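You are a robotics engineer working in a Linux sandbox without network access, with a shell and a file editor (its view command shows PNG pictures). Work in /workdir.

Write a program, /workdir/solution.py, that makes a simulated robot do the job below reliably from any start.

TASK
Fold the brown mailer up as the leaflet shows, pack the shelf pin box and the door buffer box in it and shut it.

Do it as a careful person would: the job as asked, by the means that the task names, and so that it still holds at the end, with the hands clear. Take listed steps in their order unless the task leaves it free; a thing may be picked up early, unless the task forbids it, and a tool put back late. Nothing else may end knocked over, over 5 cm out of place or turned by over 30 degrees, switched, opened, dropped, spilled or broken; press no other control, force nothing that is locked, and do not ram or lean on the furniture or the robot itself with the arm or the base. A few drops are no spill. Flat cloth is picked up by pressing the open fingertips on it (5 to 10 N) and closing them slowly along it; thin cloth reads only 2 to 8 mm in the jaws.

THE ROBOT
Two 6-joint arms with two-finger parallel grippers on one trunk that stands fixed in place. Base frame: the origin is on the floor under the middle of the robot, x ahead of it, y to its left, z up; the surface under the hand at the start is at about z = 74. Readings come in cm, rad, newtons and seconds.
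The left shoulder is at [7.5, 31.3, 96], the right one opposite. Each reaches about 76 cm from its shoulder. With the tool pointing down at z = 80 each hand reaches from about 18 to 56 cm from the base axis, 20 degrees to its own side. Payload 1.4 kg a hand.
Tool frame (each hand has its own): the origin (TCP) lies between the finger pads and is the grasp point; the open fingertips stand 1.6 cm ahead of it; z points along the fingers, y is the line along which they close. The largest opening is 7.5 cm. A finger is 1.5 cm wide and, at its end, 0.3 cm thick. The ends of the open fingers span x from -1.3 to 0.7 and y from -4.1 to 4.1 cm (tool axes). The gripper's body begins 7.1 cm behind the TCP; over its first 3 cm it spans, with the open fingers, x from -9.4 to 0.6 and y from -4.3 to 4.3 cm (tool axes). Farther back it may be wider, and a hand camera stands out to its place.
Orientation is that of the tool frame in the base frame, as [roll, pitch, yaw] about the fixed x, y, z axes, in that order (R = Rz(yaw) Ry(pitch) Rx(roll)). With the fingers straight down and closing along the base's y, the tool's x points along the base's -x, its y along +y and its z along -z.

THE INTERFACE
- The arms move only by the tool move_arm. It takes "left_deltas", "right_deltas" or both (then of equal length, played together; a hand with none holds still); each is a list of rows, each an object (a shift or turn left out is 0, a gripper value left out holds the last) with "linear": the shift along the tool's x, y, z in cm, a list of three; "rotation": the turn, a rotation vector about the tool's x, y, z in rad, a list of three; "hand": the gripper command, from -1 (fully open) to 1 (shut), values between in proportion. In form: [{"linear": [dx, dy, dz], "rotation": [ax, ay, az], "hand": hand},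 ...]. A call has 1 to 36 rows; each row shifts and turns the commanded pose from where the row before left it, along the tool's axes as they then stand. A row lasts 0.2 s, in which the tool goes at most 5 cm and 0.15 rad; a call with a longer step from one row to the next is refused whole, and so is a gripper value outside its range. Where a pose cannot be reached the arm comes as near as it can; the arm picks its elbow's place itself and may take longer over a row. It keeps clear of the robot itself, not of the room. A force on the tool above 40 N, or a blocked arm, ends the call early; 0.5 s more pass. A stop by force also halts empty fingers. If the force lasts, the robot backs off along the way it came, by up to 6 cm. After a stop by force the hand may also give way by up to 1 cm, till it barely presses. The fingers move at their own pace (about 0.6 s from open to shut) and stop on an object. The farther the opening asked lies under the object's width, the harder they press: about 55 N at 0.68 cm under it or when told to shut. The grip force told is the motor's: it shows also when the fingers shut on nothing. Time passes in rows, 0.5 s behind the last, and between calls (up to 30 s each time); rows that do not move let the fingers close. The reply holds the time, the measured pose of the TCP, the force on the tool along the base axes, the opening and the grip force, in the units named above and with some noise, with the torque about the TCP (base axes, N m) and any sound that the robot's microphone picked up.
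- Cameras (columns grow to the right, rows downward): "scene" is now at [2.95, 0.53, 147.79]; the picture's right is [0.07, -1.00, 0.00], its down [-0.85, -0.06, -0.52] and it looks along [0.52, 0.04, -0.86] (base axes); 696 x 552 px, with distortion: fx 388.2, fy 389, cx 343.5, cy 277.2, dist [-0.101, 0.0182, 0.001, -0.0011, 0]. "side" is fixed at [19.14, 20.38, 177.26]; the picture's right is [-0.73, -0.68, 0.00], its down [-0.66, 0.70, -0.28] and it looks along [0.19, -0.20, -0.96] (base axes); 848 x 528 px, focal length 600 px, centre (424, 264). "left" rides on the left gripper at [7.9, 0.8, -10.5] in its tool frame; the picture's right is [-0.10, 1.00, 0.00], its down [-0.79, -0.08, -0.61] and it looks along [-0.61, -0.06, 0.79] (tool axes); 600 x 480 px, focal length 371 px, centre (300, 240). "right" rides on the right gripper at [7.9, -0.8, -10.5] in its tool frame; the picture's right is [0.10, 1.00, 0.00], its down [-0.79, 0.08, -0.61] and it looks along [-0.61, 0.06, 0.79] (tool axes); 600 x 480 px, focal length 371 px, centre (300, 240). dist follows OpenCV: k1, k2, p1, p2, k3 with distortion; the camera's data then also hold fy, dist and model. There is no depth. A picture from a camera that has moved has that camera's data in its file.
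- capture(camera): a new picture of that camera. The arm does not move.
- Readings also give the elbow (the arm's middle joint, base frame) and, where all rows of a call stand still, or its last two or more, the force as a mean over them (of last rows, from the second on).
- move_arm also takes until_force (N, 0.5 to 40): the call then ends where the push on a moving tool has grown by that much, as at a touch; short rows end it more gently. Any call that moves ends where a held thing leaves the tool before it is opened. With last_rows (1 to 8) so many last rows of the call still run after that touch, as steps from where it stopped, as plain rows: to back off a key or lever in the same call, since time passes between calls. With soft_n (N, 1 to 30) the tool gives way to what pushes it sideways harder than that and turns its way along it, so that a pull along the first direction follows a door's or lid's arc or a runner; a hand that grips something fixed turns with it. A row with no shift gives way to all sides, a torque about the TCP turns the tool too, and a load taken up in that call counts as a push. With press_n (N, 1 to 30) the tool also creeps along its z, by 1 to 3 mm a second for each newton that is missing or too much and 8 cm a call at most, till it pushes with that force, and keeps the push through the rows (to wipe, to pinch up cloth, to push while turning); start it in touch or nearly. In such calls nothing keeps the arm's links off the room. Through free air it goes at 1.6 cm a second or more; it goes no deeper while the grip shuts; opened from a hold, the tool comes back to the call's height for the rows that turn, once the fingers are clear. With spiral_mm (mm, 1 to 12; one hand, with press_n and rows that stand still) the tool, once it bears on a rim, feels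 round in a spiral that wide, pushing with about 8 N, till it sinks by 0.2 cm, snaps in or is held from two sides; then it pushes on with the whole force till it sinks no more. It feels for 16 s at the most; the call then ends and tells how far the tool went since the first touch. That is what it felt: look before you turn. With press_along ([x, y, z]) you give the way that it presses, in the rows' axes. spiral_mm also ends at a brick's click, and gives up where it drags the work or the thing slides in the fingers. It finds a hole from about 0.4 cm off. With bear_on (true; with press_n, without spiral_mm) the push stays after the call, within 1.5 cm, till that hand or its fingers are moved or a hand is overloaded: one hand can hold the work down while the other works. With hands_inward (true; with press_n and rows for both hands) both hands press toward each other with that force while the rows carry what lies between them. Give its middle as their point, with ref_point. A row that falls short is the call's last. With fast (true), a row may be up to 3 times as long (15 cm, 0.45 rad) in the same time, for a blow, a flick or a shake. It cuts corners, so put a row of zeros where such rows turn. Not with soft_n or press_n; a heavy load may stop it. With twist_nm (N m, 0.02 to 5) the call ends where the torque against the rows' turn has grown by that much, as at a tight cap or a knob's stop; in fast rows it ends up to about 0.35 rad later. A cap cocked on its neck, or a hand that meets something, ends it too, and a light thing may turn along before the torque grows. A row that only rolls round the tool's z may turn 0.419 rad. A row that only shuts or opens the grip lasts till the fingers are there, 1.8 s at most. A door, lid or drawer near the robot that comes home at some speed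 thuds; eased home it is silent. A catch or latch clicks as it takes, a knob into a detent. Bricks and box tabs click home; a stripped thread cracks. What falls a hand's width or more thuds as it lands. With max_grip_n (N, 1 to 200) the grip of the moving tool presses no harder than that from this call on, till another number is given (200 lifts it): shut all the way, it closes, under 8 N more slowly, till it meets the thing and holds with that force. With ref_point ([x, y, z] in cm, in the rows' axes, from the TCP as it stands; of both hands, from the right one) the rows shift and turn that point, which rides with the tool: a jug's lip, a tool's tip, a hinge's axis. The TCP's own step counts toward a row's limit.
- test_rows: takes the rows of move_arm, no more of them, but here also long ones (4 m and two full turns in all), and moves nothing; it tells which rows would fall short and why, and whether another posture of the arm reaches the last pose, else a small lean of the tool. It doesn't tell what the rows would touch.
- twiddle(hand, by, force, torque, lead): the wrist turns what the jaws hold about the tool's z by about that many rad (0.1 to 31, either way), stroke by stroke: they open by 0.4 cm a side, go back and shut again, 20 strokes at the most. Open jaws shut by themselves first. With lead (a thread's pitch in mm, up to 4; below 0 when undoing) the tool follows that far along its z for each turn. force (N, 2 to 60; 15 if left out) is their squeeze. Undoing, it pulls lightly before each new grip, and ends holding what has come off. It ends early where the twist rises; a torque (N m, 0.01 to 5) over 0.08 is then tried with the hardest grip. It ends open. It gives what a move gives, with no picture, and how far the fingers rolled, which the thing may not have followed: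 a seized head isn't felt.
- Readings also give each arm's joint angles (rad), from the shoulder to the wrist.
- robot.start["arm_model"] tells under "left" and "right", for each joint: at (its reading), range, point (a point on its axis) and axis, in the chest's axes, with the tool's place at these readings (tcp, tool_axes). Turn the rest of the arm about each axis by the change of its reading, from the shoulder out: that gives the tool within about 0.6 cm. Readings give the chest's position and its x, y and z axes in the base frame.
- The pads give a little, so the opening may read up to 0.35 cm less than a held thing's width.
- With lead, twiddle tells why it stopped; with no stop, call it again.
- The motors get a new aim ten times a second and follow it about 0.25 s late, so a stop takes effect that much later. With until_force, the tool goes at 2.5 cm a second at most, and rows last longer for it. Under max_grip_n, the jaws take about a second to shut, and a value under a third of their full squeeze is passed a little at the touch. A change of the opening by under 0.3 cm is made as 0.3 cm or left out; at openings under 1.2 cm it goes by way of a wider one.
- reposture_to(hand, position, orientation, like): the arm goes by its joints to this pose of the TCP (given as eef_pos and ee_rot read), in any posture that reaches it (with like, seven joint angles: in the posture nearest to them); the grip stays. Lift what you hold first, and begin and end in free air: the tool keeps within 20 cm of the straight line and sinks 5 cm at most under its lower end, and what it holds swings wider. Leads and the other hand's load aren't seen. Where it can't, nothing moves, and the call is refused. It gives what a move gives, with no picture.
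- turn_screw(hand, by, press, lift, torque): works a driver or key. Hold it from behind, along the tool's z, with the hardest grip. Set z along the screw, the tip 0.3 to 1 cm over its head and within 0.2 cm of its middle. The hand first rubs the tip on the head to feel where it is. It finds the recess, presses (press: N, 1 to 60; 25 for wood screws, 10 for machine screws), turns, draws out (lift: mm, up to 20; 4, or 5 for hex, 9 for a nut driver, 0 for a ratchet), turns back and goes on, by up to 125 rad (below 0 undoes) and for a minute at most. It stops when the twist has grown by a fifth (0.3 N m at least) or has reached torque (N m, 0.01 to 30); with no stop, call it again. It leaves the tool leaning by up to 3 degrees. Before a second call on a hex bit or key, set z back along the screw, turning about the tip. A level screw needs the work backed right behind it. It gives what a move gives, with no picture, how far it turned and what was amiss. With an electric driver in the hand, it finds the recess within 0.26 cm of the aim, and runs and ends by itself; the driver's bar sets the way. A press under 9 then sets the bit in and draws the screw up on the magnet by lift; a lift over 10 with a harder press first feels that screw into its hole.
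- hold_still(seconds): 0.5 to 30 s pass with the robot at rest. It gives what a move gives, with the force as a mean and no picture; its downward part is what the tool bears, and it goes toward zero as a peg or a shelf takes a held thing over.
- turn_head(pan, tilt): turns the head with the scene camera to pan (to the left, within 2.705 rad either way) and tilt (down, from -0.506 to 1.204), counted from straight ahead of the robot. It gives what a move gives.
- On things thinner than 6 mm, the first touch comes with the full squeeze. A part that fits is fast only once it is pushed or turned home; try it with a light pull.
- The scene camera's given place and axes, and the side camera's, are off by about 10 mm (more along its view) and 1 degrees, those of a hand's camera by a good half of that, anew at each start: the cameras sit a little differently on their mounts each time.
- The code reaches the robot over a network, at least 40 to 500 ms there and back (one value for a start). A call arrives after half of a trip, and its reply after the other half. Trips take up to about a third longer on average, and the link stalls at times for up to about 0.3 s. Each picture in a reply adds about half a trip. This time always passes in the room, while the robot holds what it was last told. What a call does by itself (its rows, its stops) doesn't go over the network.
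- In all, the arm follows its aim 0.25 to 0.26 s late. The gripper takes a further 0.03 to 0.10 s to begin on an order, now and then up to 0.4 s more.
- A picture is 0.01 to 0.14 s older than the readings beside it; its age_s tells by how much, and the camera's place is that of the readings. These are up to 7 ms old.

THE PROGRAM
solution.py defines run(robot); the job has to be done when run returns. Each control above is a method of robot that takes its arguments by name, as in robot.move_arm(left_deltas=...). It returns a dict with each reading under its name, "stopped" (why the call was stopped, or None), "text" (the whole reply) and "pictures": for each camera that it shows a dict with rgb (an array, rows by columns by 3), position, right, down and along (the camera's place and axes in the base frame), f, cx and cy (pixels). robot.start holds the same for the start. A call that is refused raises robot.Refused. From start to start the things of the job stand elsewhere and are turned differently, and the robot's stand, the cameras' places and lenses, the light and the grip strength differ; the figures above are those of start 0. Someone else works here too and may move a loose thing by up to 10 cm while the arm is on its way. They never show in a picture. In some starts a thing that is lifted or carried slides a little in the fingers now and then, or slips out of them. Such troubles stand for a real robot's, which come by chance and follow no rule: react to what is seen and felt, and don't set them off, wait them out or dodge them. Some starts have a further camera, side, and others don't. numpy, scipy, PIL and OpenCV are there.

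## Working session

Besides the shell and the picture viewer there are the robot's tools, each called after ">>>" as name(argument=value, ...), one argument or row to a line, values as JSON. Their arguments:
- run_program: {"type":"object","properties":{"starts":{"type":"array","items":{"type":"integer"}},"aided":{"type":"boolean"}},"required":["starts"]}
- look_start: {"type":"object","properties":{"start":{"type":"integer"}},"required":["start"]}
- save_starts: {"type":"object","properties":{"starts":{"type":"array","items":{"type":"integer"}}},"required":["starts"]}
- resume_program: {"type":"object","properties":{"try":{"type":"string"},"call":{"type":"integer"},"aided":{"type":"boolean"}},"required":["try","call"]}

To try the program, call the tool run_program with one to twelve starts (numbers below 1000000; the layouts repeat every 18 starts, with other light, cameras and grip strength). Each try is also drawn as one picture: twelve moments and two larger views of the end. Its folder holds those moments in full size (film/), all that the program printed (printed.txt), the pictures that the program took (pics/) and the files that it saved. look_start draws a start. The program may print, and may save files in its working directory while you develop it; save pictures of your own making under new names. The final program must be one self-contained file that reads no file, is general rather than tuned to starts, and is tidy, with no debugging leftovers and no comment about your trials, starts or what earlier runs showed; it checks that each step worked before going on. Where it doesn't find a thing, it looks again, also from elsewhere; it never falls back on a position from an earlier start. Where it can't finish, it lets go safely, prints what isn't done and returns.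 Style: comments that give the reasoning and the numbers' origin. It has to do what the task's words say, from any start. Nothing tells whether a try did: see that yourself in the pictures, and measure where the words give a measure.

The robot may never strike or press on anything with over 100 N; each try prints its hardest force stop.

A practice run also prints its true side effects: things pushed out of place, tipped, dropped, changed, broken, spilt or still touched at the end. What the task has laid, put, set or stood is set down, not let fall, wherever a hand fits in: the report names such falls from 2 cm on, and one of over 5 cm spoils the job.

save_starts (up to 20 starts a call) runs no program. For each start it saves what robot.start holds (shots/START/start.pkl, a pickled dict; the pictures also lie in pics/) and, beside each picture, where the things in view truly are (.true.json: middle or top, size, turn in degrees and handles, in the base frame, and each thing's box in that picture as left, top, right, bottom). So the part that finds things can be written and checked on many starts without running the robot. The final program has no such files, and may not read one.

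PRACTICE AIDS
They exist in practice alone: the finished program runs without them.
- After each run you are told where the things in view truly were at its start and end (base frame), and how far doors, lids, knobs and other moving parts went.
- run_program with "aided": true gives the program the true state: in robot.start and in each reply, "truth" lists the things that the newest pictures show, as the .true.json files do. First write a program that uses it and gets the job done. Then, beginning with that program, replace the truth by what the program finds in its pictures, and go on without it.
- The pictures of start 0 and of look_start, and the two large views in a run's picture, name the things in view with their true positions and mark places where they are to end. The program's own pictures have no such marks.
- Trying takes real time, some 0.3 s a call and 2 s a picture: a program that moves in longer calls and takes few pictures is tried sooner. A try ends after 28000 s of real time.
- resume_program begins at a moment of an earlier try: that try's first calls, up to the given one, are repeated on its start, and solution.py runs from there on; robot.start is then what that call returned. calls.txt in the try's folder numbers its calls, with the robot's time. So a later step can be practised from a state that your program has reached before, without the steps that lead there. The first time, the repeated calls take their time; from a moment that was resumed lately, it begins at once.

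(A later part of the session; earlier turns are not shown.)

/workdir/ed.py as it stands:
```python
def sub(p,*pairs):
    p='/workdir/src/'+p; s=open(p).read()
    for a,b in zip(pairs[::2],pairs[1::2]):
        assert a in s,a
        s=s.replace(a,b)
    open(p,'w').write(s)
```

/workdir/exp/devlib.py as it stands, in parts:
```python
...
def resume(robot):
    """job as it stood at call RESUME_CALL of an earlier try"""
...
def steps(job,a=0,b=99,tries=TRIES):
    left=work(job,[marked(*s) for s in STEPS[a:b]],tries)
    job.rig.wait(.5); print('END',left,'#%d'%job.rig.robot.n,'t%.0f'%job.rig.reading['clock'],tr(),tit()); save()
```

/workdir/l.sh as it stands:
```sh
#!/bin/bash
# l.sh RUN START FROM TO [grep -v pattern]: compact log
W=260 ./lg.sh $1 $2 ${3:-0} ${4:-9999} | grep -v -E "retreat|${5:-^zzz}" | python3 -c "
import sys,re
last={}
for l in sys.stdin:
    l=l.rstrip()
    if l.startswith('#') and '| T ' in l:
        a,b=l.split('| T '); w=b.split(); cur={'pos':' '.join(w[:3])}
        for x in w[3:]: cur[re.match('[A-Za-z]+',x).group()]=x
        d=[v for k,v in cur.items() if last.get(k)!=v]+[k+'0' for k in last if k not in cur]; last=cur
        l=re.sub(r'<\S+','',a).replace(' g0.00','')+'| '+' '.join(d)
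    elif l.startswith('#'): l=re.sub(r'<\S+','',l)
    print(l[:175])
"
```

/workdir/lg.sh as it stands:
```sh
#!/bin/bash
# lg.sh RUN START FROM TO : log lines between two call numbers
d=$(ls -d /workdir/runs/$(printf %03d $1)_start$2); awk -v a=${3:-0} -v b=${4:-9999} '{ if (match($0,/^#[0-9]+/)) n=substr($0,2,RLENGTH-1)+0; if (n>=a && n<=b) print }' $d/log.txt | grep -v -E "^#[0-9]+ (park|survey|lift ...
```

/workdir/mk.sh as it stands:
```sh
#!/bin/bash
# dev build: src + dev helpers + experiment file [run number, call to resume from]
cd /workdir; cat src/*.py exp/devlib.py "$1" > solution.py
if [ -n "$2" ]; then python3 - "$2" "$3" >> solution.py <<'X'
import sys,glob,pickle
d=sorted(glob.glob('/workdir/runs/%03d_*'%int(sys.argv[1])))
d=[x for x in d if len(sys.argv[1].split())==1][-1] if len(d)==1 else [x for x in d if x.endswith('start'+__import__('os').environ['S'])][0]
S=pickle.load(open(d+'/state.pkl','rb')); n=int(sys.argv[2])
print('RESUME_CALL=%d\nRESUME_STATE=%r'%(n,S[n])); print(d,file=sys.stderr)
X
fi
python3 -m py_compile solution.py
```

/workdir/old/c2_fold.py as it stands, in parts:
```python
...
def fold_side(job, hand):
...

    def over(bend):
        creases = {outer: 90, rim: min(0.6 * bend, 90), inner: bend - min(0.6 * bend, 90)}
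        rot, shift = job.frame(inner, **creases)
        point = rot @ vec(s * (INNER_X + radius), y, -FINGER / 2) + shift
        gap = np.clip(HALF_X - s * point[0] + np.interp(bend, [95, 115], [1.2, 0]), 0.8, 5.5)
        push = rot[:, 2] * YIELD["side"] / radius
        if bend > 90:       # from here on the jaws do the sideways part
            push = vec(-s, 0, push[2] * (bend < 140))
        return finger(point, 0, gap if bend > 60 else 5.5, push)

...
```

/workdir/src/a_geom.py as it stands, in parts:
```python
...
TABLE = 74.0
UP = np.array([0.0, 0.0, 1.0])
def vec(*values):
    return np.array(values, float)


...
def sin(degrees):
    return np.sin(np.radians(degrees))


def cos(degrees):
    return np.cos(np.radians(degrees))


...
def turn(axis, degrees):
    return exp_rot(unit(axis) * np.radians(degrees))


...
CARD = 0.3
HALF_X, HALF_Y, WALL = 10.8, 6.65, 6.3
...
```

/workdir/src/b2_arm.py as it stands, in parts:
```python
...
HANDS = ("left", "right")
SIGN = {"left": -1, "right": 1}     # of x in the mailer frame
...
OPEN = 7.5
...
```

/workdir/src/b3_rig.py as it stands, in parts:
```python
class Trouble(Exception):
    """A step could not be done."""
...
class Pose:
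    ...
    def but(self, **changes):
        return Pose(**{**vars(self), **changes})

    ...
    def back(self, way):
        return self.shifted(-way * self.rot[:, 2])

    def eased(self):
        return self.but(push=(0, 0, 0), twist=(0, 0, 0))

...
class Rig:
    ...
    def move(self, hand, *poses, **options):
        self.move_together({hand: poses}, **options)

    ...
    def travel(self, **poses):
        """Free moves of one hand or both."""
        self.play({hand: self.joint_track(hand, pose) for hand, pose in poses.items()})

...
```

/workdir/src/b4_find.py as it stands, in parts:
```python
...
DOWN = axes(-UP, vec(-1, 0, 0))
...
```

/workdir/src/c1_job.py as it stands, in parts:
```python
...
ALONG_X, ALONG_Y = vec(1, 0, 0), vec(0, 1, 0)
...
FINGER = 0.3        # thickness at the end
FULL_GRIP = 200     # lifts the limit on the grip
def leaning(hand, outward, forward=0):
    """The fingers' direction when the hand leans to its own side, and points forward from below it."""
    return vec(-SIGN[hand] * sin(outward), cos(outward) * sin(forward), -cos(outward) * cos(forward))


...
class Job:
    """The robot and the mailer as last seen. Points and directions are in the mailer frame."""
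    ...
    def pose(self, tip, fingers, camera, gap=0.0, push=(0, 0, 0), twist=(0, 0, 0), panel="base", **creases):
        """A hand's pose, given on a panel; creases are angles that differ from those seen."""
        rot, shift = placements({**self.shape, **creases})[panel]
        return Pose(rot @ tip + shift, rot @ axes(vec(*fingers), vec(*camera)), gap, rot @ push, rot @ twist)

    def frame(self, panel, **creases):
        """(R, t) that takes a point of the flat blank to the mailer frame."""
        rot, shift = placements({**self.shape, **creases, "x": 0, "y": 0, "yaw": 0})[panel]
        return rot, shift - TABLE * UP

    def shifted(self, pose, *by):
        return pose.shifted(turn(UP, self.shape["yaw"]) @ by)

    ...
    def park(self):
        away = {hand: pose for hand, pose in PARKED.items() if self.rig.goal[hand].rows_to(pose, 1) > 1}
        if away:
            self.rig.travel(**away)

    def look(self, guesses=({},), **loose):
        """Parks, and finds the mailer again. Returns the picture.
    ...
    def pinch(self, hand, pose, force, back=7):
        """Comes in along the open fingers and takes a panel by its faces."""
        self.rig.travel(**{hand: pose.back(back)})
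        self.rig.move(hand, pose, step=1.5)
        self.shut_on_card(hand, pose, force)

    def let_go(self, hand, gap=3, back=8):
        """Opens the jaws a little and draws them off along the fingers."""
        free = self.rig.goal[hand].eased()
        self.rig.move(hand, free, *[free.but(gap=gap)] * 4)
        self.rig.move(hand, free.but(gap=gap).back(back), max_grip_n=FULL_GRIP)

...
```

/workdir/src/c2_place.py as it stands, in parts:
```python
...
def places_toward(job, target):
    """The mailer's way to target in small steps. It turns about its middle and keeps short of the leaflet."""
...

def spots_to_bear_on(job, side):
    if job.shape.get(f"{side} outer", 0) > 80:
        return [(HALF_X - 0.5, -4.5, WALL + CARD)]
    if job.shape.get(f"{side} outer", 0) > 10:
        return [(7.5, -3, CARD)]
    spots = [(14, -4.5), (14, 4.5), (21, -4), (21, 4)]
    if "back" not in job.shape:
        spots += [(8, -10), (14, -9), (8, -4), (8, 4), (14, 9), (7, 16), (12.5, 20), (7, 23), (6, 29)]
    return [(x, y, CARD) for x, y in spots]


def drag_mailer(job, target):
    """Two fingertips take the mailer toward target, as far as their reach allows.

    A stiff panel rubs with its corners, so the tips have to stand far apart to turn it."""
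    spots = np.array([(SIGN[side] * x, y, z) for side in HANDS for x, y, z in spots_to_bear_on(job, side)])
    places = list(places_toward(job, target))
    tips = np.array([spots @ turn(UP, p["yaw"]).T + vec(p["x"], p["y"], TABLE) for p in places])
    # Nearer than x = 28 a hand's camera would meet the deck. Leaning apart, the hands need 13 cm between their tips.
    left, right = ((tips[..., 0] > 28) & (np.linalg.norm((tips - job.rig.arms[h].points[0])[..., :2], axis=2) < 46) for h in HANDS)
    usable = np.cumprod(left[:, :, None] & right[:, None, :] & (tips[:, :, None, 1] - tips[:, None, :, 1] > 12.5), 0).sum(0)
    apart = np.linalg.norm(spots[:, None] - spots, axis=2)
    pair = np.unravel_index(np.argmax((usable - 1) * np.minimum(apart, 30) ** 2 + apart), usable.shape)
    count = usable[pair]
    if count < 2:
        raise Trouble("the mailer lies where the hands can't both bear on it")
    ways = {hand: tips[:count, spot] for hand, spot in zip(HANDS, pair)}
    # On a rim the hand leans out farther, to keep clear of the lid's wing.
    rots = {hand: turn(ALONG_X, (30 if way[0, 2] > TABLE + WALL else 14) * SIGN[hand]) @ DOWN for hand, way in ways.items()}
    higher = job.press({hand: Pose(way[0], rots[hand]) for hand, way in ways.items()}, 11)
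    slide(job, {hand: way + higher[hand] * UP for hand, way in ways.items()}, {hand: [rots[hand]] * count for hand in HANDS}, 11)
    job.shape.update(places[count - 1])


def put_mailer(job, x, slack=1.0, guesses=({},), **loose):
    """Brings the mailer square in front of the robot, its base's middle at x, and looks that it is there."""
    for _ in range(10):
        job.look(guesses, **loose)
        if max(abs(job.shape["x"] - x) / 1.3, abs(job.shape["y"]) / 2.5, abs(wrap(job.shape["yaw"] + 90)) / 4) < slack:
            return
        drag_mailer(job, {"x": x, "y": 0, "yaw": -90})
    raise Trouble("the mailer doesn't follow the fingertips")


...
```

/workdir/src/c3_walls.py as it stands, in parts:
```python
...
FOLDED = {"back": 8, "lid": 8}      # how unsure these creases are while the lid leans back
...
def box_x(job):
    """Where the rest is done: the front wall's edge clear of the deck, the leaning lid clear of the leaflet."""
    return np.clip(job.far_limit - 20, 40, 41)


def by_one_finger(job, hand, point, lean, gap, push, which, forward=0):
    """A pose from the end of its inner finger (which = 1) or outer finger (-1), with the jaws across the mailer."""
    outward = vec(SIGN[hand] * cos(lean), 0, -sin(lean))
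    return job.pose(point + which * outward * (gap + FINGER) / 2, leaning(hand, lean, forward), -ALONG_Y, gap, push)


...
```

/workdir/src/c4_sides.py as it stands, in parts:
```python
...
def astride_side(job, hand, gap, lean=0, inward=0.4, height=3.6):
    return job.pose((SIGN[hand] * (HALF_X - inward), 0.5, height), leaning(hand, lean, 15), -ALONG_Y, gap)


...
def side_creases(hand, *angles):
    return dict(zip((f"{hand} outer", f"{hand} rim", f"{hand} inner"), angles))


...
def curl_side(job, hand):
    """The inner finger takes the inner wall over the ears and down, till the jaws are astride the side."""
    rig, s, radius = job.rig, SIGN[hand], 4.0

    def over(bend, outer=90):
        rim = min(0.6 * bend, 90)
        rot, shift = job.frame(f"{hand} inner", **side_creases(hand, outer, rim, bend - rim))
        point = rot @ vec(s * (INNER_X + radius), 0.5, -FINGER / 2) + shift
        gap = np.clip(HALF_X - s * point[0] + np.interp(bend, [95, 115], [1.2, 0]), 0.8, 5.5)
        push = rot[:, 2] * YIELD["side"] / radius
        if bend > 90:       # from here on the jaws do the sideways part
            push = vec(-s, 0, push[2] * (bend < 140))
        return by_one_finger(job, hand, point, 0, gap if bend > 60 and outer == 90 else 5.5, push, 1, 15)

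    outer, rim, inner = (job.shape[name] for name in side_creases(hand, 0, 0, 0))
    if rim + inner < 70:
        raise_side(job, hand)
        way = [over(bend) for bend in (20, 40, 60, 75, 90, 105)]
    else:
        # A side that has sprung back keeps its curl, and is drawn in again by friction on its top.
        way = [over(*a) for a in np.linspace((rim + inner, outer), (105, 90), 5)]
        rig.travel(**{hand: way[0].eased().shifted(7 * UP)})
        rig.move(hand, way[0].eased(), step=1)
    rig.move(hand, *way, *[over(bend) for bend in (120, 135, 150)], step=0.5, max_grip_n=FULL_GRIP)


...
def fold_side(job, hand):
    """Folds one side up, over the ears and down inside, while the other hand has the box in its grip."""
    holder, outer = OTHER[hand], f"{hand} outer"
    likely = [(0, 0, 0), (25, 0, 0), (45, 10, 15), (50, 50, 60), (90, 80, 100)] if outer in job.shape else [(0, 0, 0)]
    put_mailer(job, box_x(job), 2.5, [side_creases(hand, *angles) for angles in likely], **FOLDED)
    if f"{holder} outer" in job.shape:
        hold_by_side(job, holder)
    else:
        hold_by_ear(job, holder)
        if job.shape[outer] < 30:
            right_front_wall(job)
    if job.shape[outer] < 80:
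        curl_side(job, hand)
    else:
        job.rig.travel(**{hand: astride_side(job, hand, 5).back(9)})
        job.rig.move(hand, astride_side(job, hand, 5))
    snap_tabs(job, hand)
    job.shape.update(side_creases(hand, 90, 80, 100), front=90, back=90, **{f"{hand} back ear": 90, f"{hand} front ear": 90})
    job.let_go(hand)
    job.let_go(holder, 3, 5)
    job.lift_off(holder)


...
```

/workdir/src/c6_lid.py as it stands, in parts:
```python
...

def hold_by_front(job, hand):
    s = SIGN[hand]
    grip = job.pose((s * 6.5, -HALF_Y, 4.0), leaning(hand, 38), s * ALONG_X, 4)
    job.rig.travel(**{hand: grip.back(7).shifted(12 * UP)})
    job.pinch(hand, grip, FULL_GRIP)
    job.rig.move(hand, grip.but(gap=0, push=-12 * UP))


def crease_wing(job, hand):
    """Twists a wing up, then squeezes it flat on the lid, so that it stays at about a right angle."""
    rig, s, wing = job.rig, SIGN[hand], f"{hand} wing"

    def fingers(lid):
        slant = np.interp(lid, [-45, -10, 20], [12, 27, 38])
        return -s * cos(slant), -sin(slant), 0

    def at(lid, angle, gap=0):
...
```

```bash
cd /workdir && python3 - <<'E'
from ed import sub
sub('c4_sides.py','''    def over(bend, outer=90):
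        rim = min(0.6 * bend, 90)
        rot, shift = job.frame(f"{hand} inner", **side_creases(hand, outer, rim, bend - rim))
''','''    def over(bend):
        rim = min(0.6 * bend, 90)
        rot, shift = job.frame(f"{hand} inner", **side_creases(hand, 90, rim, bend - rim))
''','gap if bend > 60 and outer == 90 else 5.5','gap if bend > 60 else 5.5',
'''    outer, rim, inner = (job.shape[name] for name in side_creases(hand, 0, 0, 0))
    if rim + inner < 70:
''','''    def beside(outer, lean, gap, down=0):
        normal = vec(-s * sin(outer), 0, cos(outer))
        point = vec(s * (HALF_X + 4.5 * cos(outer)), 0.5, 4.5 * sin(outer)) - FINGER * normal
        return by_one_finger(job, hand, point, lean, gap, 4 * normal - down * UP, -1, 15)

    if job.shape[f"{hand} rim"] < 30:
''','''        # A side that has sprung back keeps its curl, and is drawn in again by friction on its top.
        way = [over(*a) for a in np.linspace((rim + inner, outer), (105, 90), 5)]
        rig.travel(**{hand: way[0].eased().shifted(7 * UP)})
        rig.move(hand, way[0].eased(), step=1)
''','''        # A side that has sprung back keeps its curl. The outer finger stands it up, and the hand rolls over it.
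        way = [beside(*a) for a in ((35, 55, OPEN), (65, 55, OPEN), (90, 55, OPEN), (90, 30, 6, 3), (90, 15, 5, 5))]
        rig.travel(**{hand: job.shifted(way[0].eased(), 6 * s, 0, 7)})
        rig.move(hand, job.shifted(way[0].eased(), 6 * s, 0, 0))
''','(50, 50, 60), (90, 80, 100)]','(52, 55, 45), (90, 80, 100)]')
E
cat > exp/k.py <<'E'
_snap=snap_tabs; FAILED={'right'}
def snap_tabs(job,hand):
    if hand not in FAILED:
        FAILED.add(hand)
        if hand=='left':
            at=lambda *a: astride_side(job,hand,*a)
            job.rig.move(hand, at(2.0, 0, 1.0), *[at(0, 2, 0.8)] * 4, step=0.3, max_grip_n=FULL_GRIP)
        raise Trouble('test abort')
    _snap(job,hand)
def run(robot):
    job=resume(robot); rig=job.rig
    steps(job,6,9,2)
    drag_mailer(job,dict(x=44,y=8,yaw=-78))
    steps(job,9,10,2)
E
./mk.sh exp/k.py 64 178
```

```text
/workdir/runs/064_start4
```

>>> resume_program(
  try="064_start4",
  call=178,
  aided=true,
)

```text
start 4: the program ran to its end; ended at 911 s after 129 calls; force stops 0; side effects: none; picture: runs/065_start4/film.png
truly, at the start (base frame, cm): brown mailer middle [30.3, -1.3, 74.1], turned -91.0 degrees; shelf pin box middle [39.8, 30.0, 74.9], turned -76.0 degrees; brown mailer inside top [30.7, -1.3, 74.3], turned -91.0 degrees; door buffer box middle [21.1, -36.4, 74.9], turned 23.0 degrees; brown mailer left outer wall middle [30.6, 12.7, 74.1], turned to 0.0 degrees (shut 90.0, open 0.0); brown mailer right outer wall middle [29.9, -15.3, 74.1], turned to 0.0 degrees (shut 90.0, open 0.0); brown mailer left wall top middle [30.7, 16.2, 74.1], turned to 0.0 degrees (shut 90.0, open 0.0); brown mailer right wall top middle [29.8, -18.8, 74.1], turned to 0.0 degrees (shut 90.0, open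 0.0); brown mailer left inner wall middle [30.8, 19.6, 74.1], turned to 0.0 degrees (shut 90.0, open 0.0); brown mailer right back ear middle [39.6, -15.0, 74.1], turned to 0.0 degrees (shut 90.0, open 0.0); brown mailer left back ear middle [40.3, 12.0, 74.1], turned to 0.0 degrees (shut 90.0, open 0.0); brown mailer right inner wall middle [29.7, -22.2, 74.1], turned to 0.0 degrees (shut 90.0, open 0.0); brown mailer left front ear middle [20.9, 12.4, 74.1], turned to -0.0 degrees (shut 90.0, open 0.0); brown mailer right front ear middle [20.3, -14.5, 74.1], turned to -0.0 degrees (shut 90.0, open 0.0); brown mailer back wall middle [40.1, -1.5, 74.1], turned to -0.0 degrees (shut 90.0, open 0.0); brown mailer front wall middle [20.5, -1.0, 74.1], turned to 0.0 degrees (shut 90.0, open 0.0)
truly, at the end (base frame, cm): brown mailer middle [42.8, 0.7, 74.1], turned -85.0 degrees; shelf pin box middle [42.3, 4.8, 75.2], turned -85.0 degrees; brown mailer inside top [43.2, 0.7, 74.3], turned -85.0 degrees; door buffer box middle [35.2, -41.1, 74.9], turned 10.0 degrees; brown mailer left wall top middle [42.0, 11.2, 80.4], turned to 92.5 degrees (shut 90.0, open 0.0); brown mailer left front ear middle [38.3, 10.9, 77.2], turned to 89.6 degrees (shut 90.0, open 0.0)
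truly, parts that move: brown mailer left outer wall turns from 90 (shut) to 0 (open) degrees: 0 at the start, 0 to 90.4 on the way, 89.6 at the end; brown mailer right outer wall turns from 90 (shut) to 0 (open) degrees: 0 at the start, 0 to 90.4 on the way, 89.6 at the end; brown mailer left wall top turns from 90 (shut) to 0 (open) degrees: 0 at the start, -0.1 to 99.4 on the way, 92.5 at the end; brown mailer right wall top turns from 90 (shut) to 0 (open) degrees: 0 at the start, -0.1 to 98.9 on the way, 89.2 at the end; brown mailer left inner wall turns from 90 (shut) to 0 (open) degrees: 0 at the start, 0 to 109.1 on the way, 86.9 at the end; brown mailer right back ear turns from 90 (shut) to 0 (open) degrees: 0 at the start, 0 to 90 on the way, 89.6 at the end; brown mailer left back ear turns from 90 (shut) to 0 (open) degrees: 0 at the start, 0 to 93.1 on the way, 89.6 at the end; brown mailer right inner wall turns from 90 (shut) to 0 (open) degrees: 0 at the start, 0 to 109.2 on the way, 90.2 at the end
Trouble while trying to fold the left side over and click it home: test abort
```

```bash
cd /workdir; ./l.sh 65 4 170 500 "park|lift_off|pinch|let_go|hold_by|ITEM|pack|wait|raise_side|hover" | cut -c1-150
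```

```text
STEP fold the right side over and click it home #179 t570 T 42.3 0.0 -96 f87 b72 l-40 E89,86,89,84 R52,58,26 W0,18 s[37.9, 40.5, 74.9]-73 d[35.2, -41.
  LOOK 41.2 0.2 -96 f86 b76 l-46 E83,86,83,83 R52,55,45 W0,18 | T 42.3 0.0 -96 f87 b72 l-40 E89,86,89,84 R52,58,26 W0,18
#183 shut l -10.5,3.7,4.1 e0.3,0.0,-0.0 F0,-0,1 g0.21 | 42.3 -0.1 -97 f87 b72 l-40 E89,87,89,84 R52,58,26 W0,18
#185 curl_side r 18.6,0.5,12.3 e0.2,0.0,-0.2 F-1,-2,1 g7.49 | 42.4 -0.1 -97 b86 R51,58,26
#186 curl_side r 18.6,0.6,5.5 e0.2,0.1,-0.0 F-0,-1,2 g7.49 | 
#189 curl_side r 9.3,1.0,3.9 e-0.2,0.5,0.8 F1,-2,10 g3.32 | 41.7 0.6 -102 b87 E89,92,89,89 R89,98,46 W0,70
#190 snap_tabs r 9.6,1.3,3.9 e-0.4,0.8,0.3 F-3,2,5 g3.30 | E89,92,90,90 R89,98,48 W0,67
#191 snap_tabs r 9.6,0.7,4.0 e-0.8,0.2,0.4 F1,-1,1 g3.30 | 41.6 0.7 -103 E89,93,90,90 R89,98,51 W0,65
#192 snap_tabs r 9.6,0.8,4.0 e-0.8,0.3,0.4 F1,-3,2 g3.29 | 
#193 snap_tabs r 10.1,1.3,3.6 e-0.3,0.8,0.6 F-0,1,7 g3.28 | R89,98,59 W0,53
#194 snap_tabs r 10.1,1.3,3.5 e-0.3,0.8,0.5 F-1,1,5 g3.29 | R89,98,60 W0,52
#195 snap_tabs r 9.5,1.8,3.5 e-0.9,1.3,0.5 F4,-2,4 g1.97 | 41.6 0.6 -102 E89,92,90,90 R90,91,71 W0,78
#196 snap_tabs r 9.6,1.8,3.5 e-0.8,1.3,0.5 F1,-2,6 g1.97 | W0,77
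#197 snap_tabs r 9.5,1.8,2.9 e-0.9,1.3,0.7 F2,-3,25 g2.13 | W0,76
#198 snap_tabs r 10.8,0.2,3.5 e0.4,-0.3,-0.1 F-3,4,-1 g2.63 | 41.9 0.5 -101 E89,91,90,90 R90,69,109 W0,60
#199 snap_tabs r 10.5,0.4,3.0 e0.1,-0.1,0.0 F-3,4,-1 g2.63 | W0,40
#200 snap_tabs r 10.1,0.9,3.1 e-0.3,0.4,0.1 F-5,4,1 g1.36 | 42.0 0.3 -100 E89,90,90,90 R90,70,109
#201 snap_tabs r 10.3,1.1,3.2 e-0.1,0.6,0.2 F-2,5,1 g0.91 | 42.2 0.1 -99 E89,89,90,90 R90,74,106
#202 snap_tabs r 10.3,1.0,3.2 e-0.1,0.5,0.2 F-1,4,-0 g0.92 | 42.2 0.2 -99
   TEXT 203 heard: click, click
#203 snap_tabs r 10.2,0.9,2.1 e-0.2,0.4,-0.1 F1,-0,16 g0.94 | R90,80,100
#204 snap_tabs r 10.7,0.4,3.6 e0.3,-0.1,0.0 F-1,1,-2 g2.58 | 42.4 -0.1 -98 E89,88,90,90
STEP fold the left side over and click it home #210 t659 T 42.5 -0.1 -98 f88 b87 l-40 E89,86,90,90 R90,80,100 W0,43 s[37.9, 40.5, 74.9]-73 d[35.2, -41
  LOOK 41.3 0.0 -97 f90 b90 l-51 E83,86,90,90 R90,80,100 W0,18 | T 42.5 -0.1 -98 f88 b87 l-40 E89,86,90,90 R90,80,100 W0,43
#215 shut r 10.4,0.4,4.0 e0.0,-0.1,0.4 F3,-3,0 g0.90 | 42.5 -0.1 -98 f88 l-46 E89,86,90,90 W0,43
#223 curl_side l -9.3,0.2,3.2 e0.2,-0.3,0.1 F1,2,3 g2.90 | 42.6 -0.2 -98 E90,90,90,90 L90,99,49
#224 snap_tabs l -9.9,0.3,3.6 e0.1,-0.2,-0.0 F-2,-2,1 g1.60 | L89,83,84
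Trouble while trying to fold the left side over and click it home: test abort
STEP fold the left side over and click it home #233 t721 T 42.6 -0.2 -98 f88 b87 l-46 E89,86,90,90 L51,54,43 R90,80,99 W0,43 s[37.9, 40.5, 74.9]-73 d[
  LOOK 41.5 0.0 -98 f90 b88 l-53 E83,86,90,90 L52,55,45 R90,80,100 W0,18 | T 42.6 -0.2 -98 f88 b87 l-46 E89,86,90,90 L51,54,43 R90,80,99 W0,43
#237 shut r 10.5,0.4,3.9 e0.1,-0.1,0.3 F-0,-1,1 g0.90 | 42.7 -0.1 -99 E89,86,90,90 L51,54,43 R90,81,100
#240 curl_side l -18.4,0.2,12.3 e0.0,-0.3,-0.3 F2,-4,1 g7.50 | L50,54,43
#241 curl_side l -18.2,0.3,5.4 e0.2,-0.2,-0.2 F-1,-1,2 g7.50 | 
#244 curl_side l -9.3,0.2,3.3 e0.2,-0.3,0.1 F0,0,3 g3.00 | 42.7 -0.3 -99 b88 E90,90,90,90 L90,85,64
#245 snap_tabs l -10.0,0.2,3.4 e0.0,-0.3,-0.2 F-1,1,1 g1.23 | L90,72,101
#246 snap_tabs l -10.6,0.1,3.6 e-0.2,-0.4,-0.0 F-4,-5,1 g0.85 | 42.7 0.2 -98 L90,72,108
#247 snap_tabs l -10.6,0.2,3.5 e-0.2,-0.3,-0.1 F-2,-3,1 g2.65 | L90,70,109 R90,81,99
#248 snap_tabs l -10.5,-0.0,2.7 e-0.1,-0.5,-0.3 F2,5,-3 g2.65 | 
#249 snap_tabs l -10.7,0.0,2.9 e-0.3,-0.5,-0.1 F2,2,0 g1.11 | L90,70,108
#250 snap_tabs l -10.7,0.2,2.9 e-0.3,-0.3,-0.1 F-1,4,1 g0.92 | 42.8 0.2 -99 L90,76,104
#251 snap_tabs l -10.7,0.1,2.9 e-0.3,-0.4,-0.1 F1,4,-0 g0.95 | 
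   TEXT 252 heard: click, click
#252 snap_tabs l -10.6,0.1,1.8 e-0.2,-0.4,-0.4 F-3,1,15 g0.98 | 42.7 0.2 -98 L90,80,101
#253 snap_tabs l -10.3,0.5,3.4 e0.1,-0.0,-0.2 F2,4,-1 g2.60 | 42.8 0.2 -99 L90,80,100
STEP seat the tabs #259 t795 T 42.7 0.1 -99 f89 b88 l-46 E90,90,90,90 L90,80,100 R90,81,98 W0,43 s[37.9, 40.5, 74.9]-73 d[35.2, -41.1, 74.9]10
  LOOK 41.6 0.2 -98 f90 b90 l-53 E90,90,90,90 L90,80,100 R90,80,100 W0,18 | T 42.7 0.1 -99 f89 b88 l-46 E90,90,90,90 L90,80,100 R90,81,98 W0,43
#262 press l -10.1,-1.4,15.4 e0.1,-0.4,-0.2 F-1,-5,-3 | 42.7 0.1 -99 f89 b89 R90,81,98
#263 press l -10.1,-1.2,7.9 e0.1,-0.2,0.1 F0,-1,1 | 
#264 press l -10.2,-1.2,6.3 e0.0,-0.2,-0.3 F1,0,24 | L90,94,87
#267 press r 10.7,-1.3,16.2 e0.5,-0.3,0.6 F3,-4,-0 | L90,92,87
#268 press r 10.5,-1.5,8.2 e0.3,-0.5,0.4 F-1,0,1 | 
#269 press r 10.3,-1.3,6.5 e0.1,-0.3,-0.1 F-2,1,22 | R90,89,91
END [] #272 t829 T 42.7 0.1 -99 f89 b89 l-46 E90,90,90,90 L90,92,87 R90,89,90 W0,43 s[37.9, 40.5, 74.9]-73 d[35.2, -41.1, 74.9]10
#273 press l -10.6,-4.8,15.5 e-0.3,-0.3,-0.1 F1,-5,0 r 10.5,-4.6,15.9 e0.2,-0.1,0.3 F-0,1,1 | R90,89,90
#274 press l -10.4,-4.8,7.9 e-0.1,-0.3,0.1 F0,-2,1 r 10.5,-4.6,8.2 e0.2,-0.1,0.4 F1,-1,2 | 
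#275 press l -10.3,-4.7,6.6 e-0.0,-0.2,-0.0 F-1,2,12 r 10.7,-4.6,6.5 e0.4,-0.1,-0.1 F-0,2,9 | 
#276 slide l -18.8,-7.0,4.5 e-2.6,-0.6,-2.1 F1,1,-1 r 3.2,1.3,6.4 e0.0,0.7,-0.1 F4,-5,6 | 47.8 7.5 -89
#277 slide l -17.7,-6.5,5.1 e-1.4,-0.1,-1.5 F1,3,-0 r 4.6,0.5,5.4 e1.4,-0.1,-1.1 F0,-4,-0 | 
  LOOK 46.6 7.6 -88 f90 b90 l-50 E90,90,90,90 L90,90,90 R90,90,90 W0,18 | T 47.8 7.6 -89 f89 b89 l-46 E90,90,90,90 L90,92,87 R90,89,90 W0,43
#282 press l -10.5,-4.7,15.3 e-0.2,-0.2,-0.3 F0,-2,1 r 10.5,-4.5,15.9 e0.2,0.0,0.3 F0,-1,0 | 47.8 7.6 -89
#283 press l -10.4,-4.7,7.6 e-0.1,-0.2,-0.2 F0,-0,1 r 10.5,-4.7,8.4 e0.2,-0.2,0.6 F0,0,2 | 
#284 press l -10.3,-4.7,6.6 e0.0,-0.2,-0.0 F-0,-2,11 r 11.8,-4.9,5.6 e1.5,-0.4,-1.0 F1,-6,1 | 
#285 slide l -2.5,-10.9,6.6 e0.5,-0.9,-0.0 F-3,5,9 r 20.4,-12.6,4.0 e2.8,-1.9,-1.6 F-2,6,-2 | 42.7 0.3 -84
#286 slide l -2.7,-11.0,6.6 e0.3,-0.9,0.0 F-1,-1,10 r 19.2,-11.1,4.3 e1.6,-0.4,-1.3 F-0,-1,-1 | 42.8 0.3 -84
  LOOK 41.6 0.8 -85 f90 b90 l-52 E90,90,90,90 L90,90,90 R90,90,90 W0,18 | T 42.8 0.7 -85 f89 b89 l-46 E90,90,90,90 L90,92,87 R90,89,90 W0,43
  LOOK 41.6 0.8 -85 f90 b90 l-52 E90,90,90,90 L90,90,90 R90,90,90 W0,18 | T 42.8 0.7 -85 f89 b89 l-44 E90,90,90,90 L90,92,87 R90,89,90 W0,43
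END [] #307 t910 T 42.8 0.7 -85 f89 b89 l-44 E90,90,90,90 L90,92,87 R90,89,90 W0,43 s[42.3, 4.8, 75.2]-85 d[35.2, -41.1, 74.9]10
```

```bash
cd /workdir && python3 - <<'E'
from ed import sub
sub('c2_place.py','''def spots_to_bear_on(job, side):
    if job.shape.get(f"{side} outer", 0) > 80:
        return [(HALF_X - 0.5, -4.5, WALL + CARD)]
    if job.shape.get(f"{side} outer", 0) > 10:
        return [(7.5, -3, CARD)]
    spots = [(14, -4.5), (14, 4.5), (21, -4), (21, 4)]
    if "back" not in job.shape:
        spots += [(8, -10), (14, -9), (8, -4), (8, 4), (14, 9), (7, 16), (12.5, 20), (7, 23), (6, 29)]
    return [(x, y, CARD) for x, y in spots]


''','','''    spots = np.array([(SIGN[side] * x, y, z) for side in HANDS for x, y, z in spots_to_bear_on(job, side)])
''','''    spots = [(14, -4.5), (14, 4.5), (21, -4), (21, 4)]
    if "back" not in job.shape:
        spots += [(8, -10), (14, -9), (8, -4), (8, 4), (14, 9), (7, 16), (12.5, 20), (7, 23), (6, 29)]
    spots = np.array([(s * x, y, CARD) for x, y in spots for s in (-1, 1)])
''','''    # On a rim the hand leans out farther, to keep clear of the lid's wing.
    rots = {hand: turn(ALONG_X, (30 if way[0, 2] > TABLE + WALL else 14) * SIGN[hand]) @ DOWN for hand, way in ways.items()}
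''','''    rots = {hand: turn(ALONG_X, 14 * SIGN[hand]) @ DOWN for hand in HANDS}
''','''def put_mailer(''','''def on_front(job, hand, gap=0):
    return job.pose((SIGN[hand] * 6.5, -HALF_Y, 4.0), leaning(hand, 38), SIGN[hand] * ALONG_X, gap)


def hold_by_front(job, hand):
    """Grips the front wall of the box and bears down."""
    job.rig.travel(**{hand: on_front(job, hand, 4).back(7).shifted(12 * UP)})
    job.pinch(hand, on_front(job, hand, 4), FULL_GRIP)
    job.rig.move(hand, on_front(job, hand).but(push=-12 * UP))


def tow_mailer(job, target):
    """Once a side has locked the front wall, one hand takes the box along by that wall."""
    hand, way = "left" if job.shape["y"] > 0 else "right", []
    hold_by_front(job, hand)
    for place in list(places_toward(job, target)):
        job.shape.update(place)
        way.append(on_front(job, hand).but(push=-2 * UP))
    job.rig.move(hand, *way, step=0.8)
    job.let_go(hand)


def put_mailer(''','''        drag_mailer(job, {"x": x, "y": 0, "yaw": -90})
''','''        shift = tow_mailer if job.shape.get("right outer", 0) > 80 else drag_mailer
        shift(job, {"x": x, "y": 0, "yaw": -90})
''',"the mailer doesn't follow the fingertips","the mailer doesn't follow the hands")
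s=open('src/c6_lid.py').read()
a=s.index('def hold_by_front'); b=s.index('def crease_wing')
open('src/c6_lid.py','w').write(s[:a]+s[b:])
sub('c4_sides.py','''    likely = [(0, 0, 0), (25, 0, 0), (45, 10, 15), (52, 55, 45), (90, 80, 100)] if outer in job.shape else [(0, 0, 0)]
    put_mailer(job, box_x(job), 2.5, [side_creases(hand, *angles) for angles in likely], **FOLDED)
''','''    if outer in job.shape:
        likely = (0, 0, 0), (25, 0, 0), (45, 10, 15), (52, 55, 45), (90, 80, 100)
        job.look([side_creases(hand, *angles) for angles in likely], **FOLDED)
    else:
        put_mailer(job, box_x(job), 2, **FOLDED)
        job.shape.update(side_creases(hand, 0, 0, 0))
''')
E
cat > exp/k.py <<'E'
_snap=snap_tabs; FAILED=set()
def snap_tabs(job,hand):
    if hand not in FAILED:
        FAILED.add(hand); raise Trouble('test abort')
    _snap(job,hand)
def dry_hook():
    Job.look=lambda s,g=({},),**k:(s.park(),s.shape.update(g[3] if len(g)==5 and 'front' not in g[0] else g[0]))
def run(robot): steps(resume(robot))
E
./mk.sh exp/k.py && python3 dry.py 4 v| grep -E "curl_side|raise_side" | cut -c1-200; ls runs/065_start4/film; grep -n -E "^ *(18[5-9]|190)\b" runs/065_start4/calls.txt | cut -c1-200
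```

```text
00_491s.png
01_549s.png
02_570s.png
03_635s.png
04_664s.png
05_722s.png
06_761s.png
07_841s.png
08_853s.png
09_877s.png
10_877s.png
11_911s.png
185:185 585.9 s move_arm
186:186 587.3 s move_arm
187:187 595.5 s move_arm
188:188 603.5 s move_arm
189:189 605.6 s move_arm
190:190 608.4 s move_arm
```

```bash
cd /workdir && python3 dry.py 4 v 2>&1 | tail -5 | cut -c1-200
```

```text
4 crease_front_wall:1193<fold_back_wall:1172 marg 34.4 rj4 | tab 14.6 rcam | plat 23.4 r | leaf 16.2 r | card 8.3 rbody/right wing | fing 4.4 r/right wing | hands 17.5 
4 lift_off:802<crease_front_wall:1194<fold_back_wall:1172 marg 53.0 lj4 | tab 7.2 lcam | plat 10.9 l | leaf 26.9 l | card 6.3 lcam/left front ear | fing 1.9 l/front | hands 18.9 
4 park:763<back_wall_stands:1133<fold_back_wall:1173 marg 6.6 lj4 | tab 17.7 lcam | plat 10.7 r | leaf 19.8 r | card 16.0 rbody/right wing | fing 11.5 r/right wing | hands 22.6 
4 Trouble while trying to fold up the back wall: the back wall sprang back
4 dry ok, about 262 s
```

```bash
cd /workdir && sed -i "s/len(g)==5 and 'front' not in g\[0\]/'right rim' in g[0] or 'left rim' in g[0]/" exp/k.py && ./mk.sh exp/k.py && python3 dry.py 4 v| grep -E "curl_side" | cut -c1-200
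```

```text
4 raise_side:1356<curl_side:1383<fold_side:1437 marg 49.0 lj3 | tab 5.7 lcam | plat 11.7 l | leaf 19.4 l | card 1.6 lcam/left front ear | fing 3.1 l/back | hands 7.3 
4 raise_side:1357<curl_side:1383<fold_side:1437 marg 41.1 rj5 | tab 10.1 rbody | plat 12.1 r | leaf 22.4 r | card 5.9 rbody/right wing | fing 7.0 r/right wing | hands 11.7 
4 raise_side:1358<curl_side:1383<fold_side:1437 marg 41.1 rj5 | tab 3.1 rbody | plat 12.7 r | leaf 19.2 r | card 7.9 rbody/right inner | fing 2.3 r/right inner | hands 32.0 
4 raise_side:1359<curl_side:1383<fold_side:1437 marg 41.7 rj5 | tab 3.4 rbody | plat 11.7 l | leaf 19.3 r | card 1.6 lcam/left front ear | fing 2.4 r/right inner | hands 29.3 
4 raise_side:1360<curl_side:1383<fold_side:1437 marg 46.7 rj5 | tab 5.8 rbody | plat 12.2 r | leaf 20.4 r | card 6.5 rbody/right wing | fing 3.9 r/right inner | hands 15.8 
4 curl_side:1390<fold_side:1437 marg 46.1 rj4 | tab 11.1 rcam | plat 12.2 r | leaf 21.2 r | card 2.5 rbody/right wing | fing 2.8 r/right wing | hands 9.8 
4 curl_side:1388<fold_side:1437 marg 10.0 rj4 | tab 13.3 rbody | plat 11.1 r | card 11.4 rbody/right wing | fing 9.0 r/right wing | hands 22.5  | leaf 23.2 r
4 curl_side:1389<fold_side:1437 marg 31.8 rj5 | tab 6.3 rbody | plat 13.2 r | leaf 19.0 r | card 9.5 rbody/right wing | fing 6.0 r/right inner | hands 22.3 
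4 curl_side:1390<fold_side:1437 marg 31.8 rj5 | tab 6.3 rbody | plat 12.2 r | leaf 17.7 r | card 2.3 rbody/right wing | fing 0.0 r/right inner | hands 9.6 
```

```bash
cd /workdir && python3 - <<'E'
from ed import sub
sub('c4_sides.py','4 * normal - down * UP, -1, 15)','4 * normal - down * UP, -1, 25)')
E
./mk.sh exp/all.py && python3 dry.py 2 3 5 7 | grep -v -E "hands [3-9]" | cut -c1-200
```

```text
2 park:763<survey:53 marg 4.4 lj4
2 fold_back_wall:1167 card 0.5 lbody/lid
2 lower_lid:1588<shut_lid:1635 card 0.1 rbody/tuck
2 lower_lid:1590<shut_lid:1635 card 0.2 rbody/tuck
2 dry ok, about 789 s
3 dry ok, about 794 s
5 dry ok, about 761 s
7 dry ok, about 779 s
```

>>> run_program(
  starts=[2,3,5,7],
  aided=true,
)

```text
start 2: the program ran to its end; ended at 1073 s after 382 calls; force stops 0; side effects: none; picture: runs/066_start2/film.png
truly, at the start (base frame, cm): brown mailer middle [31.2, -2.2, 74.1], turned -110.0 degrees; shelf pin box middle [52.4, 49.0, 74.9], turned -168.0 degrees; brown mailer inside top [31.6, -2.3, 74.3], turned -110.0 degrees; door buffer box middle [55.1, -27.5, 74.9], turned -85.0 degrees; brown mailer right inner wall middle [24.2, -21.9, 74.1], turned to 0.0 degrees (shut 90.0, open 0.0); brown mailer right wall top middle [25.3, -18.7, 74.1], turned to 0.0 degrees (shut 90.0, open 0.0); brown mailer right back ear middle [35.8, -18.2, 74.1], turned to 0.0 degrees (shut 90.0, open 0.0); brown mailer right outer wall middle [26.5, -15.4, 74.1], turned to 0.0 degrees (shut 90.0, open 0.0); brown mailer left inner wall middle [38.3, 17.5, 74.1], turned to 0.0 degrees (shut 90.0, open 0.0); brown mailer right lid wing middle [45.6, -20.2, 74.1], turned to 0.0 degrees (shut 90.0, open 0.0); brown mailer left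 front ear middle [26.6, 13.7, 74.1], turned to -0.0 degrees (shut 90.0, open 0.0); brown mailer left wall top middle [37.1, 14.3, 74.1], turned to 0.0 degrees (shut 90.0, open 0.0); brown mailer right front ear middle [17.6, -11.7, 74.1], turned to -0.0 degrees (shut 90.0, open 0.0); brown mailer left outer wall middle [35.9, 11.0, 74.1], turned to 0.0 degrees (shut 90.0, open 0.0)
truly, at the end (base frame, cm): brown mailer middle [41.8, -0.5, 74.1], turned -92.0 degrees; shelf pin box middle [41.6, 2.9, 75.2], turned 87.0 degrees; brown mailer inside top [42.2, -0.6, 74.3], turned -92.0 degrees; door buffer box middle [41.2, -4.8, 75.2], turned 88.0 degrees; brown mailer right wall top middle [41.4, -11.0, 80.5], turned to 90.0 degrees (shut 90.0, open 0.0); brown mailer left wall top middle [42.2, 10.0, 80.4], turned to 93.6 degrees (shut 90.0, open 0.0)
truly, parts that move: brown mailer right inner wall turns from 90 (shut) to 0 (open) degrees: 0 at the start, 0 to 109.4 on the way, 89.3 at the end; brown mailer right wall top turns from 90 (shut) to 0 (open) degrees: 0 at the start, -0.1 to 97.5 on the way, 90 at the end; brown mailer right back ear turns from 90 (shut) to 0 (open) degrees: 0 at the start, -11.5 to 140.2 on the way, 89.6 at the end; brown mailer right outer wall turns from 90 (shut) to 0 (open) degrees: 0 at the start, 0 to 90.4 on the way, 89.6 at the end; brown mailer left inner wall turns from 90 (shut) to 0 (open) degrees: 0 at the start, 0 to 104 on the way, 85.7 at the end; brown mailer right lid wing turns from 90 (shut) to 0 (open) degrees: 0 at the start, 0 to 172 on the way, 99.7 at the end; brown mailer left front ear turns from 90 (shut) to 0 (open) degrees: -0 at the start, -24.1 to 157.1 on the way, 89.6 at the end; brown mailer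 left wall top turns from 90 (shut) to 0 (open) degrees: 0 at the start, -0.1 to 98.9 on the way, 93.6 at the end

start 3: the program ran to its end; ended at 521 s after 187 calls; force stops 0; side effects: none; picture: runs/066_start3/film.png
truly, at the start (base frame, cm): brown mailer middle [44.5, 13.1, 74.1], turned -78.0 degrees; shelf pin box middle [53.0, 47.8, 74.9], turned 116.0 degrees; brown mailer inside top [44.9, 13.2, 74.3], turned -78.0 degrees; door buffer box middle [44.9, -29.7, 74.9], turned -117.0 degrees; brown mailer left front ear middle [32.3, 24.3, 74.1], turned to -0.0 degrees (shut 90.0, open 0.0); brown mailer front wall middle [35.0, 11.1, 74.1], turned to 0.0 degrees (shut 90.0, open 0.0); brown mailer left outer wall middle [41.6, 26.8, 74.1], turned to 0.0 degrees (shut 90.0, open 0.0); brown mailer left wall top middle [40.9, 30.2, 74.1], turned to 0.0 degrees (shut 90.0, open 0.0); brown mailer left inner wall middle [40.2, 33.6, 74.1], turned to 0.0 degrees (shut 90.0, open 0.0); brown mailer right front ear middle [37.9, -2.1, 74.1], turned to -0.0 degrees (shut 90.0, open 0.0); brown mailer left back ear middle [51.2, 28.3, 74.1], turned to 0.0 degrees (shut 90.0, open 0.0); brown mailer back wall middle [54.2, 15.2, 74.1], turned to -0.0 degrees (shut 90.0, open 0.0); brown mailer right outer wall middle [47.5, -0.6, 74.1], turned to 0.0 degrees (shut 90.0, open 0.0); brown mailer right wall top middle [48.2, -4.0, 74.1], turned to 0.0 degrees (shut 90.0, open 0.0); brown mailer right back ear middle [56.8, 1.9, 74.1], turned to 0.0 degrees (shut 90.0, open 0.0); brown mailer right inner wall middle [48.9, -7.4, 74.1], turned to 0.0 degrees (shut 90.0, open 0.0)
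truly, at the end (base frame, cm): brown mailer middle [43.6, 1.0, 74.1], turned -95.0 degrees; shelf pin box middle [37.4, 40.2, 74.9], turned 113.0 degrees; brown mailer inside top [44.0, 1.0, 74.3], turned -95.0 degrees; door buffer box middle [37.1, -40.2, 74.9], turned -121.0 degrees; brown mailer left front ear middle [37.1, 15.0, 77.2], turned to -20.2 degrees (shut 90.0, open 0.0); brown mailer left inner wall middle [45.5, 21.9, 74.4], turned to 1.1 degrees (shut 90.0, open 0.0); brown mailer right inner wall middle [41.7, -19.8, 74.2], turned to 0.1 degrees (shut 90.0, open 0.0); brown mailer left wall top middle [45.2, 18.4, 74.2], turned to 1.3 degrees (shut 90.0, open 0.0); brown mailer right front ear middle [34.7, -11.5, 77.2], turned to -20.7 degrees (shut 90.0, open 0.0); brown mailer right wall top middle [42.0, -16.4, 74.2], turned to -0.0 degrees (shut 90.0, open 0.0)
truly, parts that move: brown mailer left front ear turns from 90 (shut) to 0 (open) degrees: -0 at the start, -39.9 to 1.4 on the way, -20.2 at the end; brown mailer front wall turns from 90 (shut) to 0 (open) degrees: 0 at the start, 0 to 149.7 on the way, 89.4 at the end; brown mailer left outer wall turns from 90 (shut) to 0 (open) degrees: 0 at the start, 0 to 2 on the way, 0.6 at the end; brown mailer left wall top turns from 90 (shut) to 0 (open) degrees: 0 at the start, -0.1 to 1.3 on the way, 1.3 at the end; brown mailer left inner wall turns from 90 (shut) to 0 (open) degrees: 0 at the start, 0 to 1.1 on the way, 1.1 at the end; brown mailer right front ear turns from 90 (shut) to 0 (open) degrees: -0 at the start, -39.9 to -0 on the way, -20.7 at the end; brown mailer left back ear turns from 90 (shut) to 0 (open) degrees: 0 at the start, -12.2 to 0 on the way, -0.4 at the end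; brown mailer back wall turns from 90 (shut) to 0 (open) degrees: -0 at the start, -0 to 140.7 on the way, 74.2 at the end
Trouble while trying to fold up the front wall: the mailer's outline is not as expected
Trouble while trying to fold up the front wall: the mailer's outline is not as expected

start 5: the program ran to its end; ended at 1008 s after 369 calls; force stops 0; side effects: none; picture: runs/066_start5/film.png
truly, at the start (base frame, cm): brown mailer middle [35.8, 5.3, 74.1], turned -87.0 degrees; shelf pin box middle [39.7, 41.1, 74.9], turned -25.0 degrees; brown mailer inside top [36.2, 5.3, 74.3], turned -87.0 degrees; door buffer box middle [41.5, -30.8, 74.9], turned -19.0 degrees; brown mailer right outer wall middle [36.4, -8.7, 74.1], turned to 0.0 degrees (shut 90.0, open 0.0); brown mailer right front ear middle [26.7, -8.6, 74.1], turned to -0.0 degrees (shut 90.0, open 0.0); brown mailer right wall top middle [36.6, -12.2, 74.1], turned to 0.0 degrees (shut 90.0, open 0.0); brown mailer right inner wall middle [36.7, -15.6, 74.1], turned to 0.0 degrees (shut 90.0, open 0.0); brown mailer right back ear middle [46.0, -7.7, 74.1], turned to 0.0 degrees (shut 90.0, open 0.0); brown mailer front wall middle [26.0, 4.8, 74.1], turned to 0.0 degrees (shut 90.0, open 0.0); brown mailer left wall top middle [34.9, 22.8, 74.1], turned to 0.0 degrees (shut 90.0, open 0.0); brown mailer left inner wall middle [34.8, 26.2, 74.1], turned to 0.0 degrees (shut 90.0, open 0.0); brown mailer left outer wall middle [35.1, 19.3, 74.1], turned to 0.0 degrees (shut 90.0, open 0.0); brown mailer back wall middle [45.6, 5.7, 74.1], turned to -0.0 degrees (shut 90.0, open 0.0); brown mailer left front ear middle [25.5, 18.3, 74.1], turned to -0.0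 degrees (shut 90.0, open 0.0); brown mailer left back ear middle [44.8, 19.2, 74.1], turned to 0.0 degrees (shut 90.0, open 0.0)
truly, at the end (base frame, cm): brown mailer middle [41.5, 1.0, 74.1], turned -93.0 degrees; shelf pin box middle [41.7, 5.6, 75.2], turned -93.0 degrees; brown mailer inside top [41.9, 1.0, 74.3], turned -93.0 degrees; door buffer box middle [41.1, -3.5, 75.2], turned 86.0 degrees
truly, parts that move: brown mailer right outer wall turns from 90 (shut) to 0 (open) degrees: 0 at the start, 0 to 90.4 on the way, 89.6 at the end; brown mailer right front ear turns from 90 (shut) to 0 (open) degrees: -0 at the start, -21 to 144.3 on the way, 89.6 at the end; brown mailer right wall top turns from 90 (shut) to 0 (open) degrees: 0 at the start, -0.1 to 97.5 on the way, 89.5 at the end; brown mailer right inner wall turns from 90 (shut) to 0 (open) degrees: 0 at the start, 0 to 110.1 on the way, 89.8 at the end; brown mailer right back ear turns from 90 (shut) to 0 (open) degrees: 0 at the start, -18.3 to 139.7 on the way, 89.6 at the end; brown mailer front wall turns from 90 (shut) to 0 (open) degrees: 0 at the start, 0 to 143.9 on the way, 90.3 at the end; brown mailer left wall top turns from 90 (shut) to 0 (open) degrees: 0 at the start, -0.1 to 98.2 on the way, 89.8 at the end; brown mailer left inner wall turns from 90 (shut) to 0 (open) degrees: 0 at the start, 0 to 108.9 on the way, 89.5 at the end
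Trouble while trying to shut the lid: the left hand can't reach [50.9  2.  88.5]
Trouble while trying to shut the lid: the left hand can't reach [50.9  1.9 88.5]

start 7: the program ran to its end; ended at 1126 s after 391 calls; force stops 0; side effects: none; picture: runs/066_start7/film.png
truly, at the start (base frame, cm): brown mailer middle [27.5, -1.4, 74.1], turned -115.0 degrees; shelf pin box middle [29.2, 27.7, 74.9], turned -56.0 degrees; brown mailer inside top [27.9, -1.6, 74.3], turned -115.0 degrees; door buffer box middle [51.0, -36.2, 74.9], turned -132.0 degrees; brown mailer left outer wall middle [33.4, 11.3, 74.1], turned to 0.0 degrees (shut 90.0, open 0.0); brown mailer left wall top middle [34.8, 14.4, 74.1], turned to 0.0 degrees (shut 90.0, open 0.0); brown mailer left front ear middle [24.4, 14.9, 74.1], turned to -0.0 degrees (shut 90.0, open 0.0); brown mailer left inner wall middle [36.3, 17.5, 74.1], turned to 0.0 degrees (shut 90.0, open 0.0); brown mailer left back ear middle [41.9, 6.7, 74.1], turned to 0.0 degrees (shut 90.0, open 0.0); brown mailer front wall middle [18.6, 2.7, 74.1], turned to 0.0 degrees (shut 90.0, open 0.0); brown mailer back wall middle [36.4, -5.6, 74.1], turned to -0.0 degrees (shut 90.0, open 0.0); brown mailer left lid wing middle [50.4, 1.3, 74.1], turned to 0.0 degrees (shut 90.0, open 0.0); brown mailer lid middle [45.1, -9.6, 74.1], turned to -0.0 degrees (shut 90.0, open 0.0); brown mailer right outer wall middle [21.6, -14.1, 74.1], turned to 0.0 degrees (shut 90.0, open 0.0); brown mailer right back ear middle [30.6, -17.7, 74.1], turned to 0.0 degrees (shut 90.0, open 0.0); brown mailer right inner wall middle [18.7, -20.4, 74.1], turned to 0.0 degrees (shut 90.0, open 0.0)
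truly, at the end (base frame, cm): brown mailer middle [42.7, 0.9, 74.1], turned -86.0 degrees; shelf pin box middle [42.2, 4.9, 75.2], turned -86.0 degrees; brown mailer inside top [43.1, 0.9, 74.3], turned -86.0 degrees; door buffer box middle [42.9, -3.6, 75.2], turned -86.0 degrees; brown mailer left wall top middle [42.0, 11.4, 80.4], turned to 93.8 degrees (shut 90.0, open 0.0)
truly, parts that move: brown mailer left outer wall turns from 90 (shut) to 0 (open) degrees: 0 at the start, 0 to 90.4 on the way, 89.6 at the end; brown mailer left wall top turns from 90 (shut) to 0 (open) degrees: 0 at the start, -0.1 to 98.9 on the way, 93.8 at the end; brown mailer left front ear turns from 90 (shut) to 0 (open) degrees: -0 at the start, -28.1 to 157.3 on the way, 89.6 at the end; brown mailer left inner wall turns from 90 (shut) to 0 (open) degrees: 0 at the start, 0 to 103.5 on the way, 85.5 at the end; brown mailer left back ear turns from 90 (shut) to 0 (open) degrees: 0 at the start, -14.9 to 147.2 on the way, 89.6 at the end; brown mailer front wall turns from 90 (shut) to 0 (open) degrees: 0 at the start, 0 to 147.1 on the way, 89.4 at the end; brown mailer back wall turns from 90 (shut) to 0 (open) degrees: -0 at the start, -0 to 142 on the way, 90.9 at the end; brown mailer left lid wing turns from 90 (shut) to 0 (open) degrees: 0 at the start, 0 to 172 on the way, 99.3 at the end
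```

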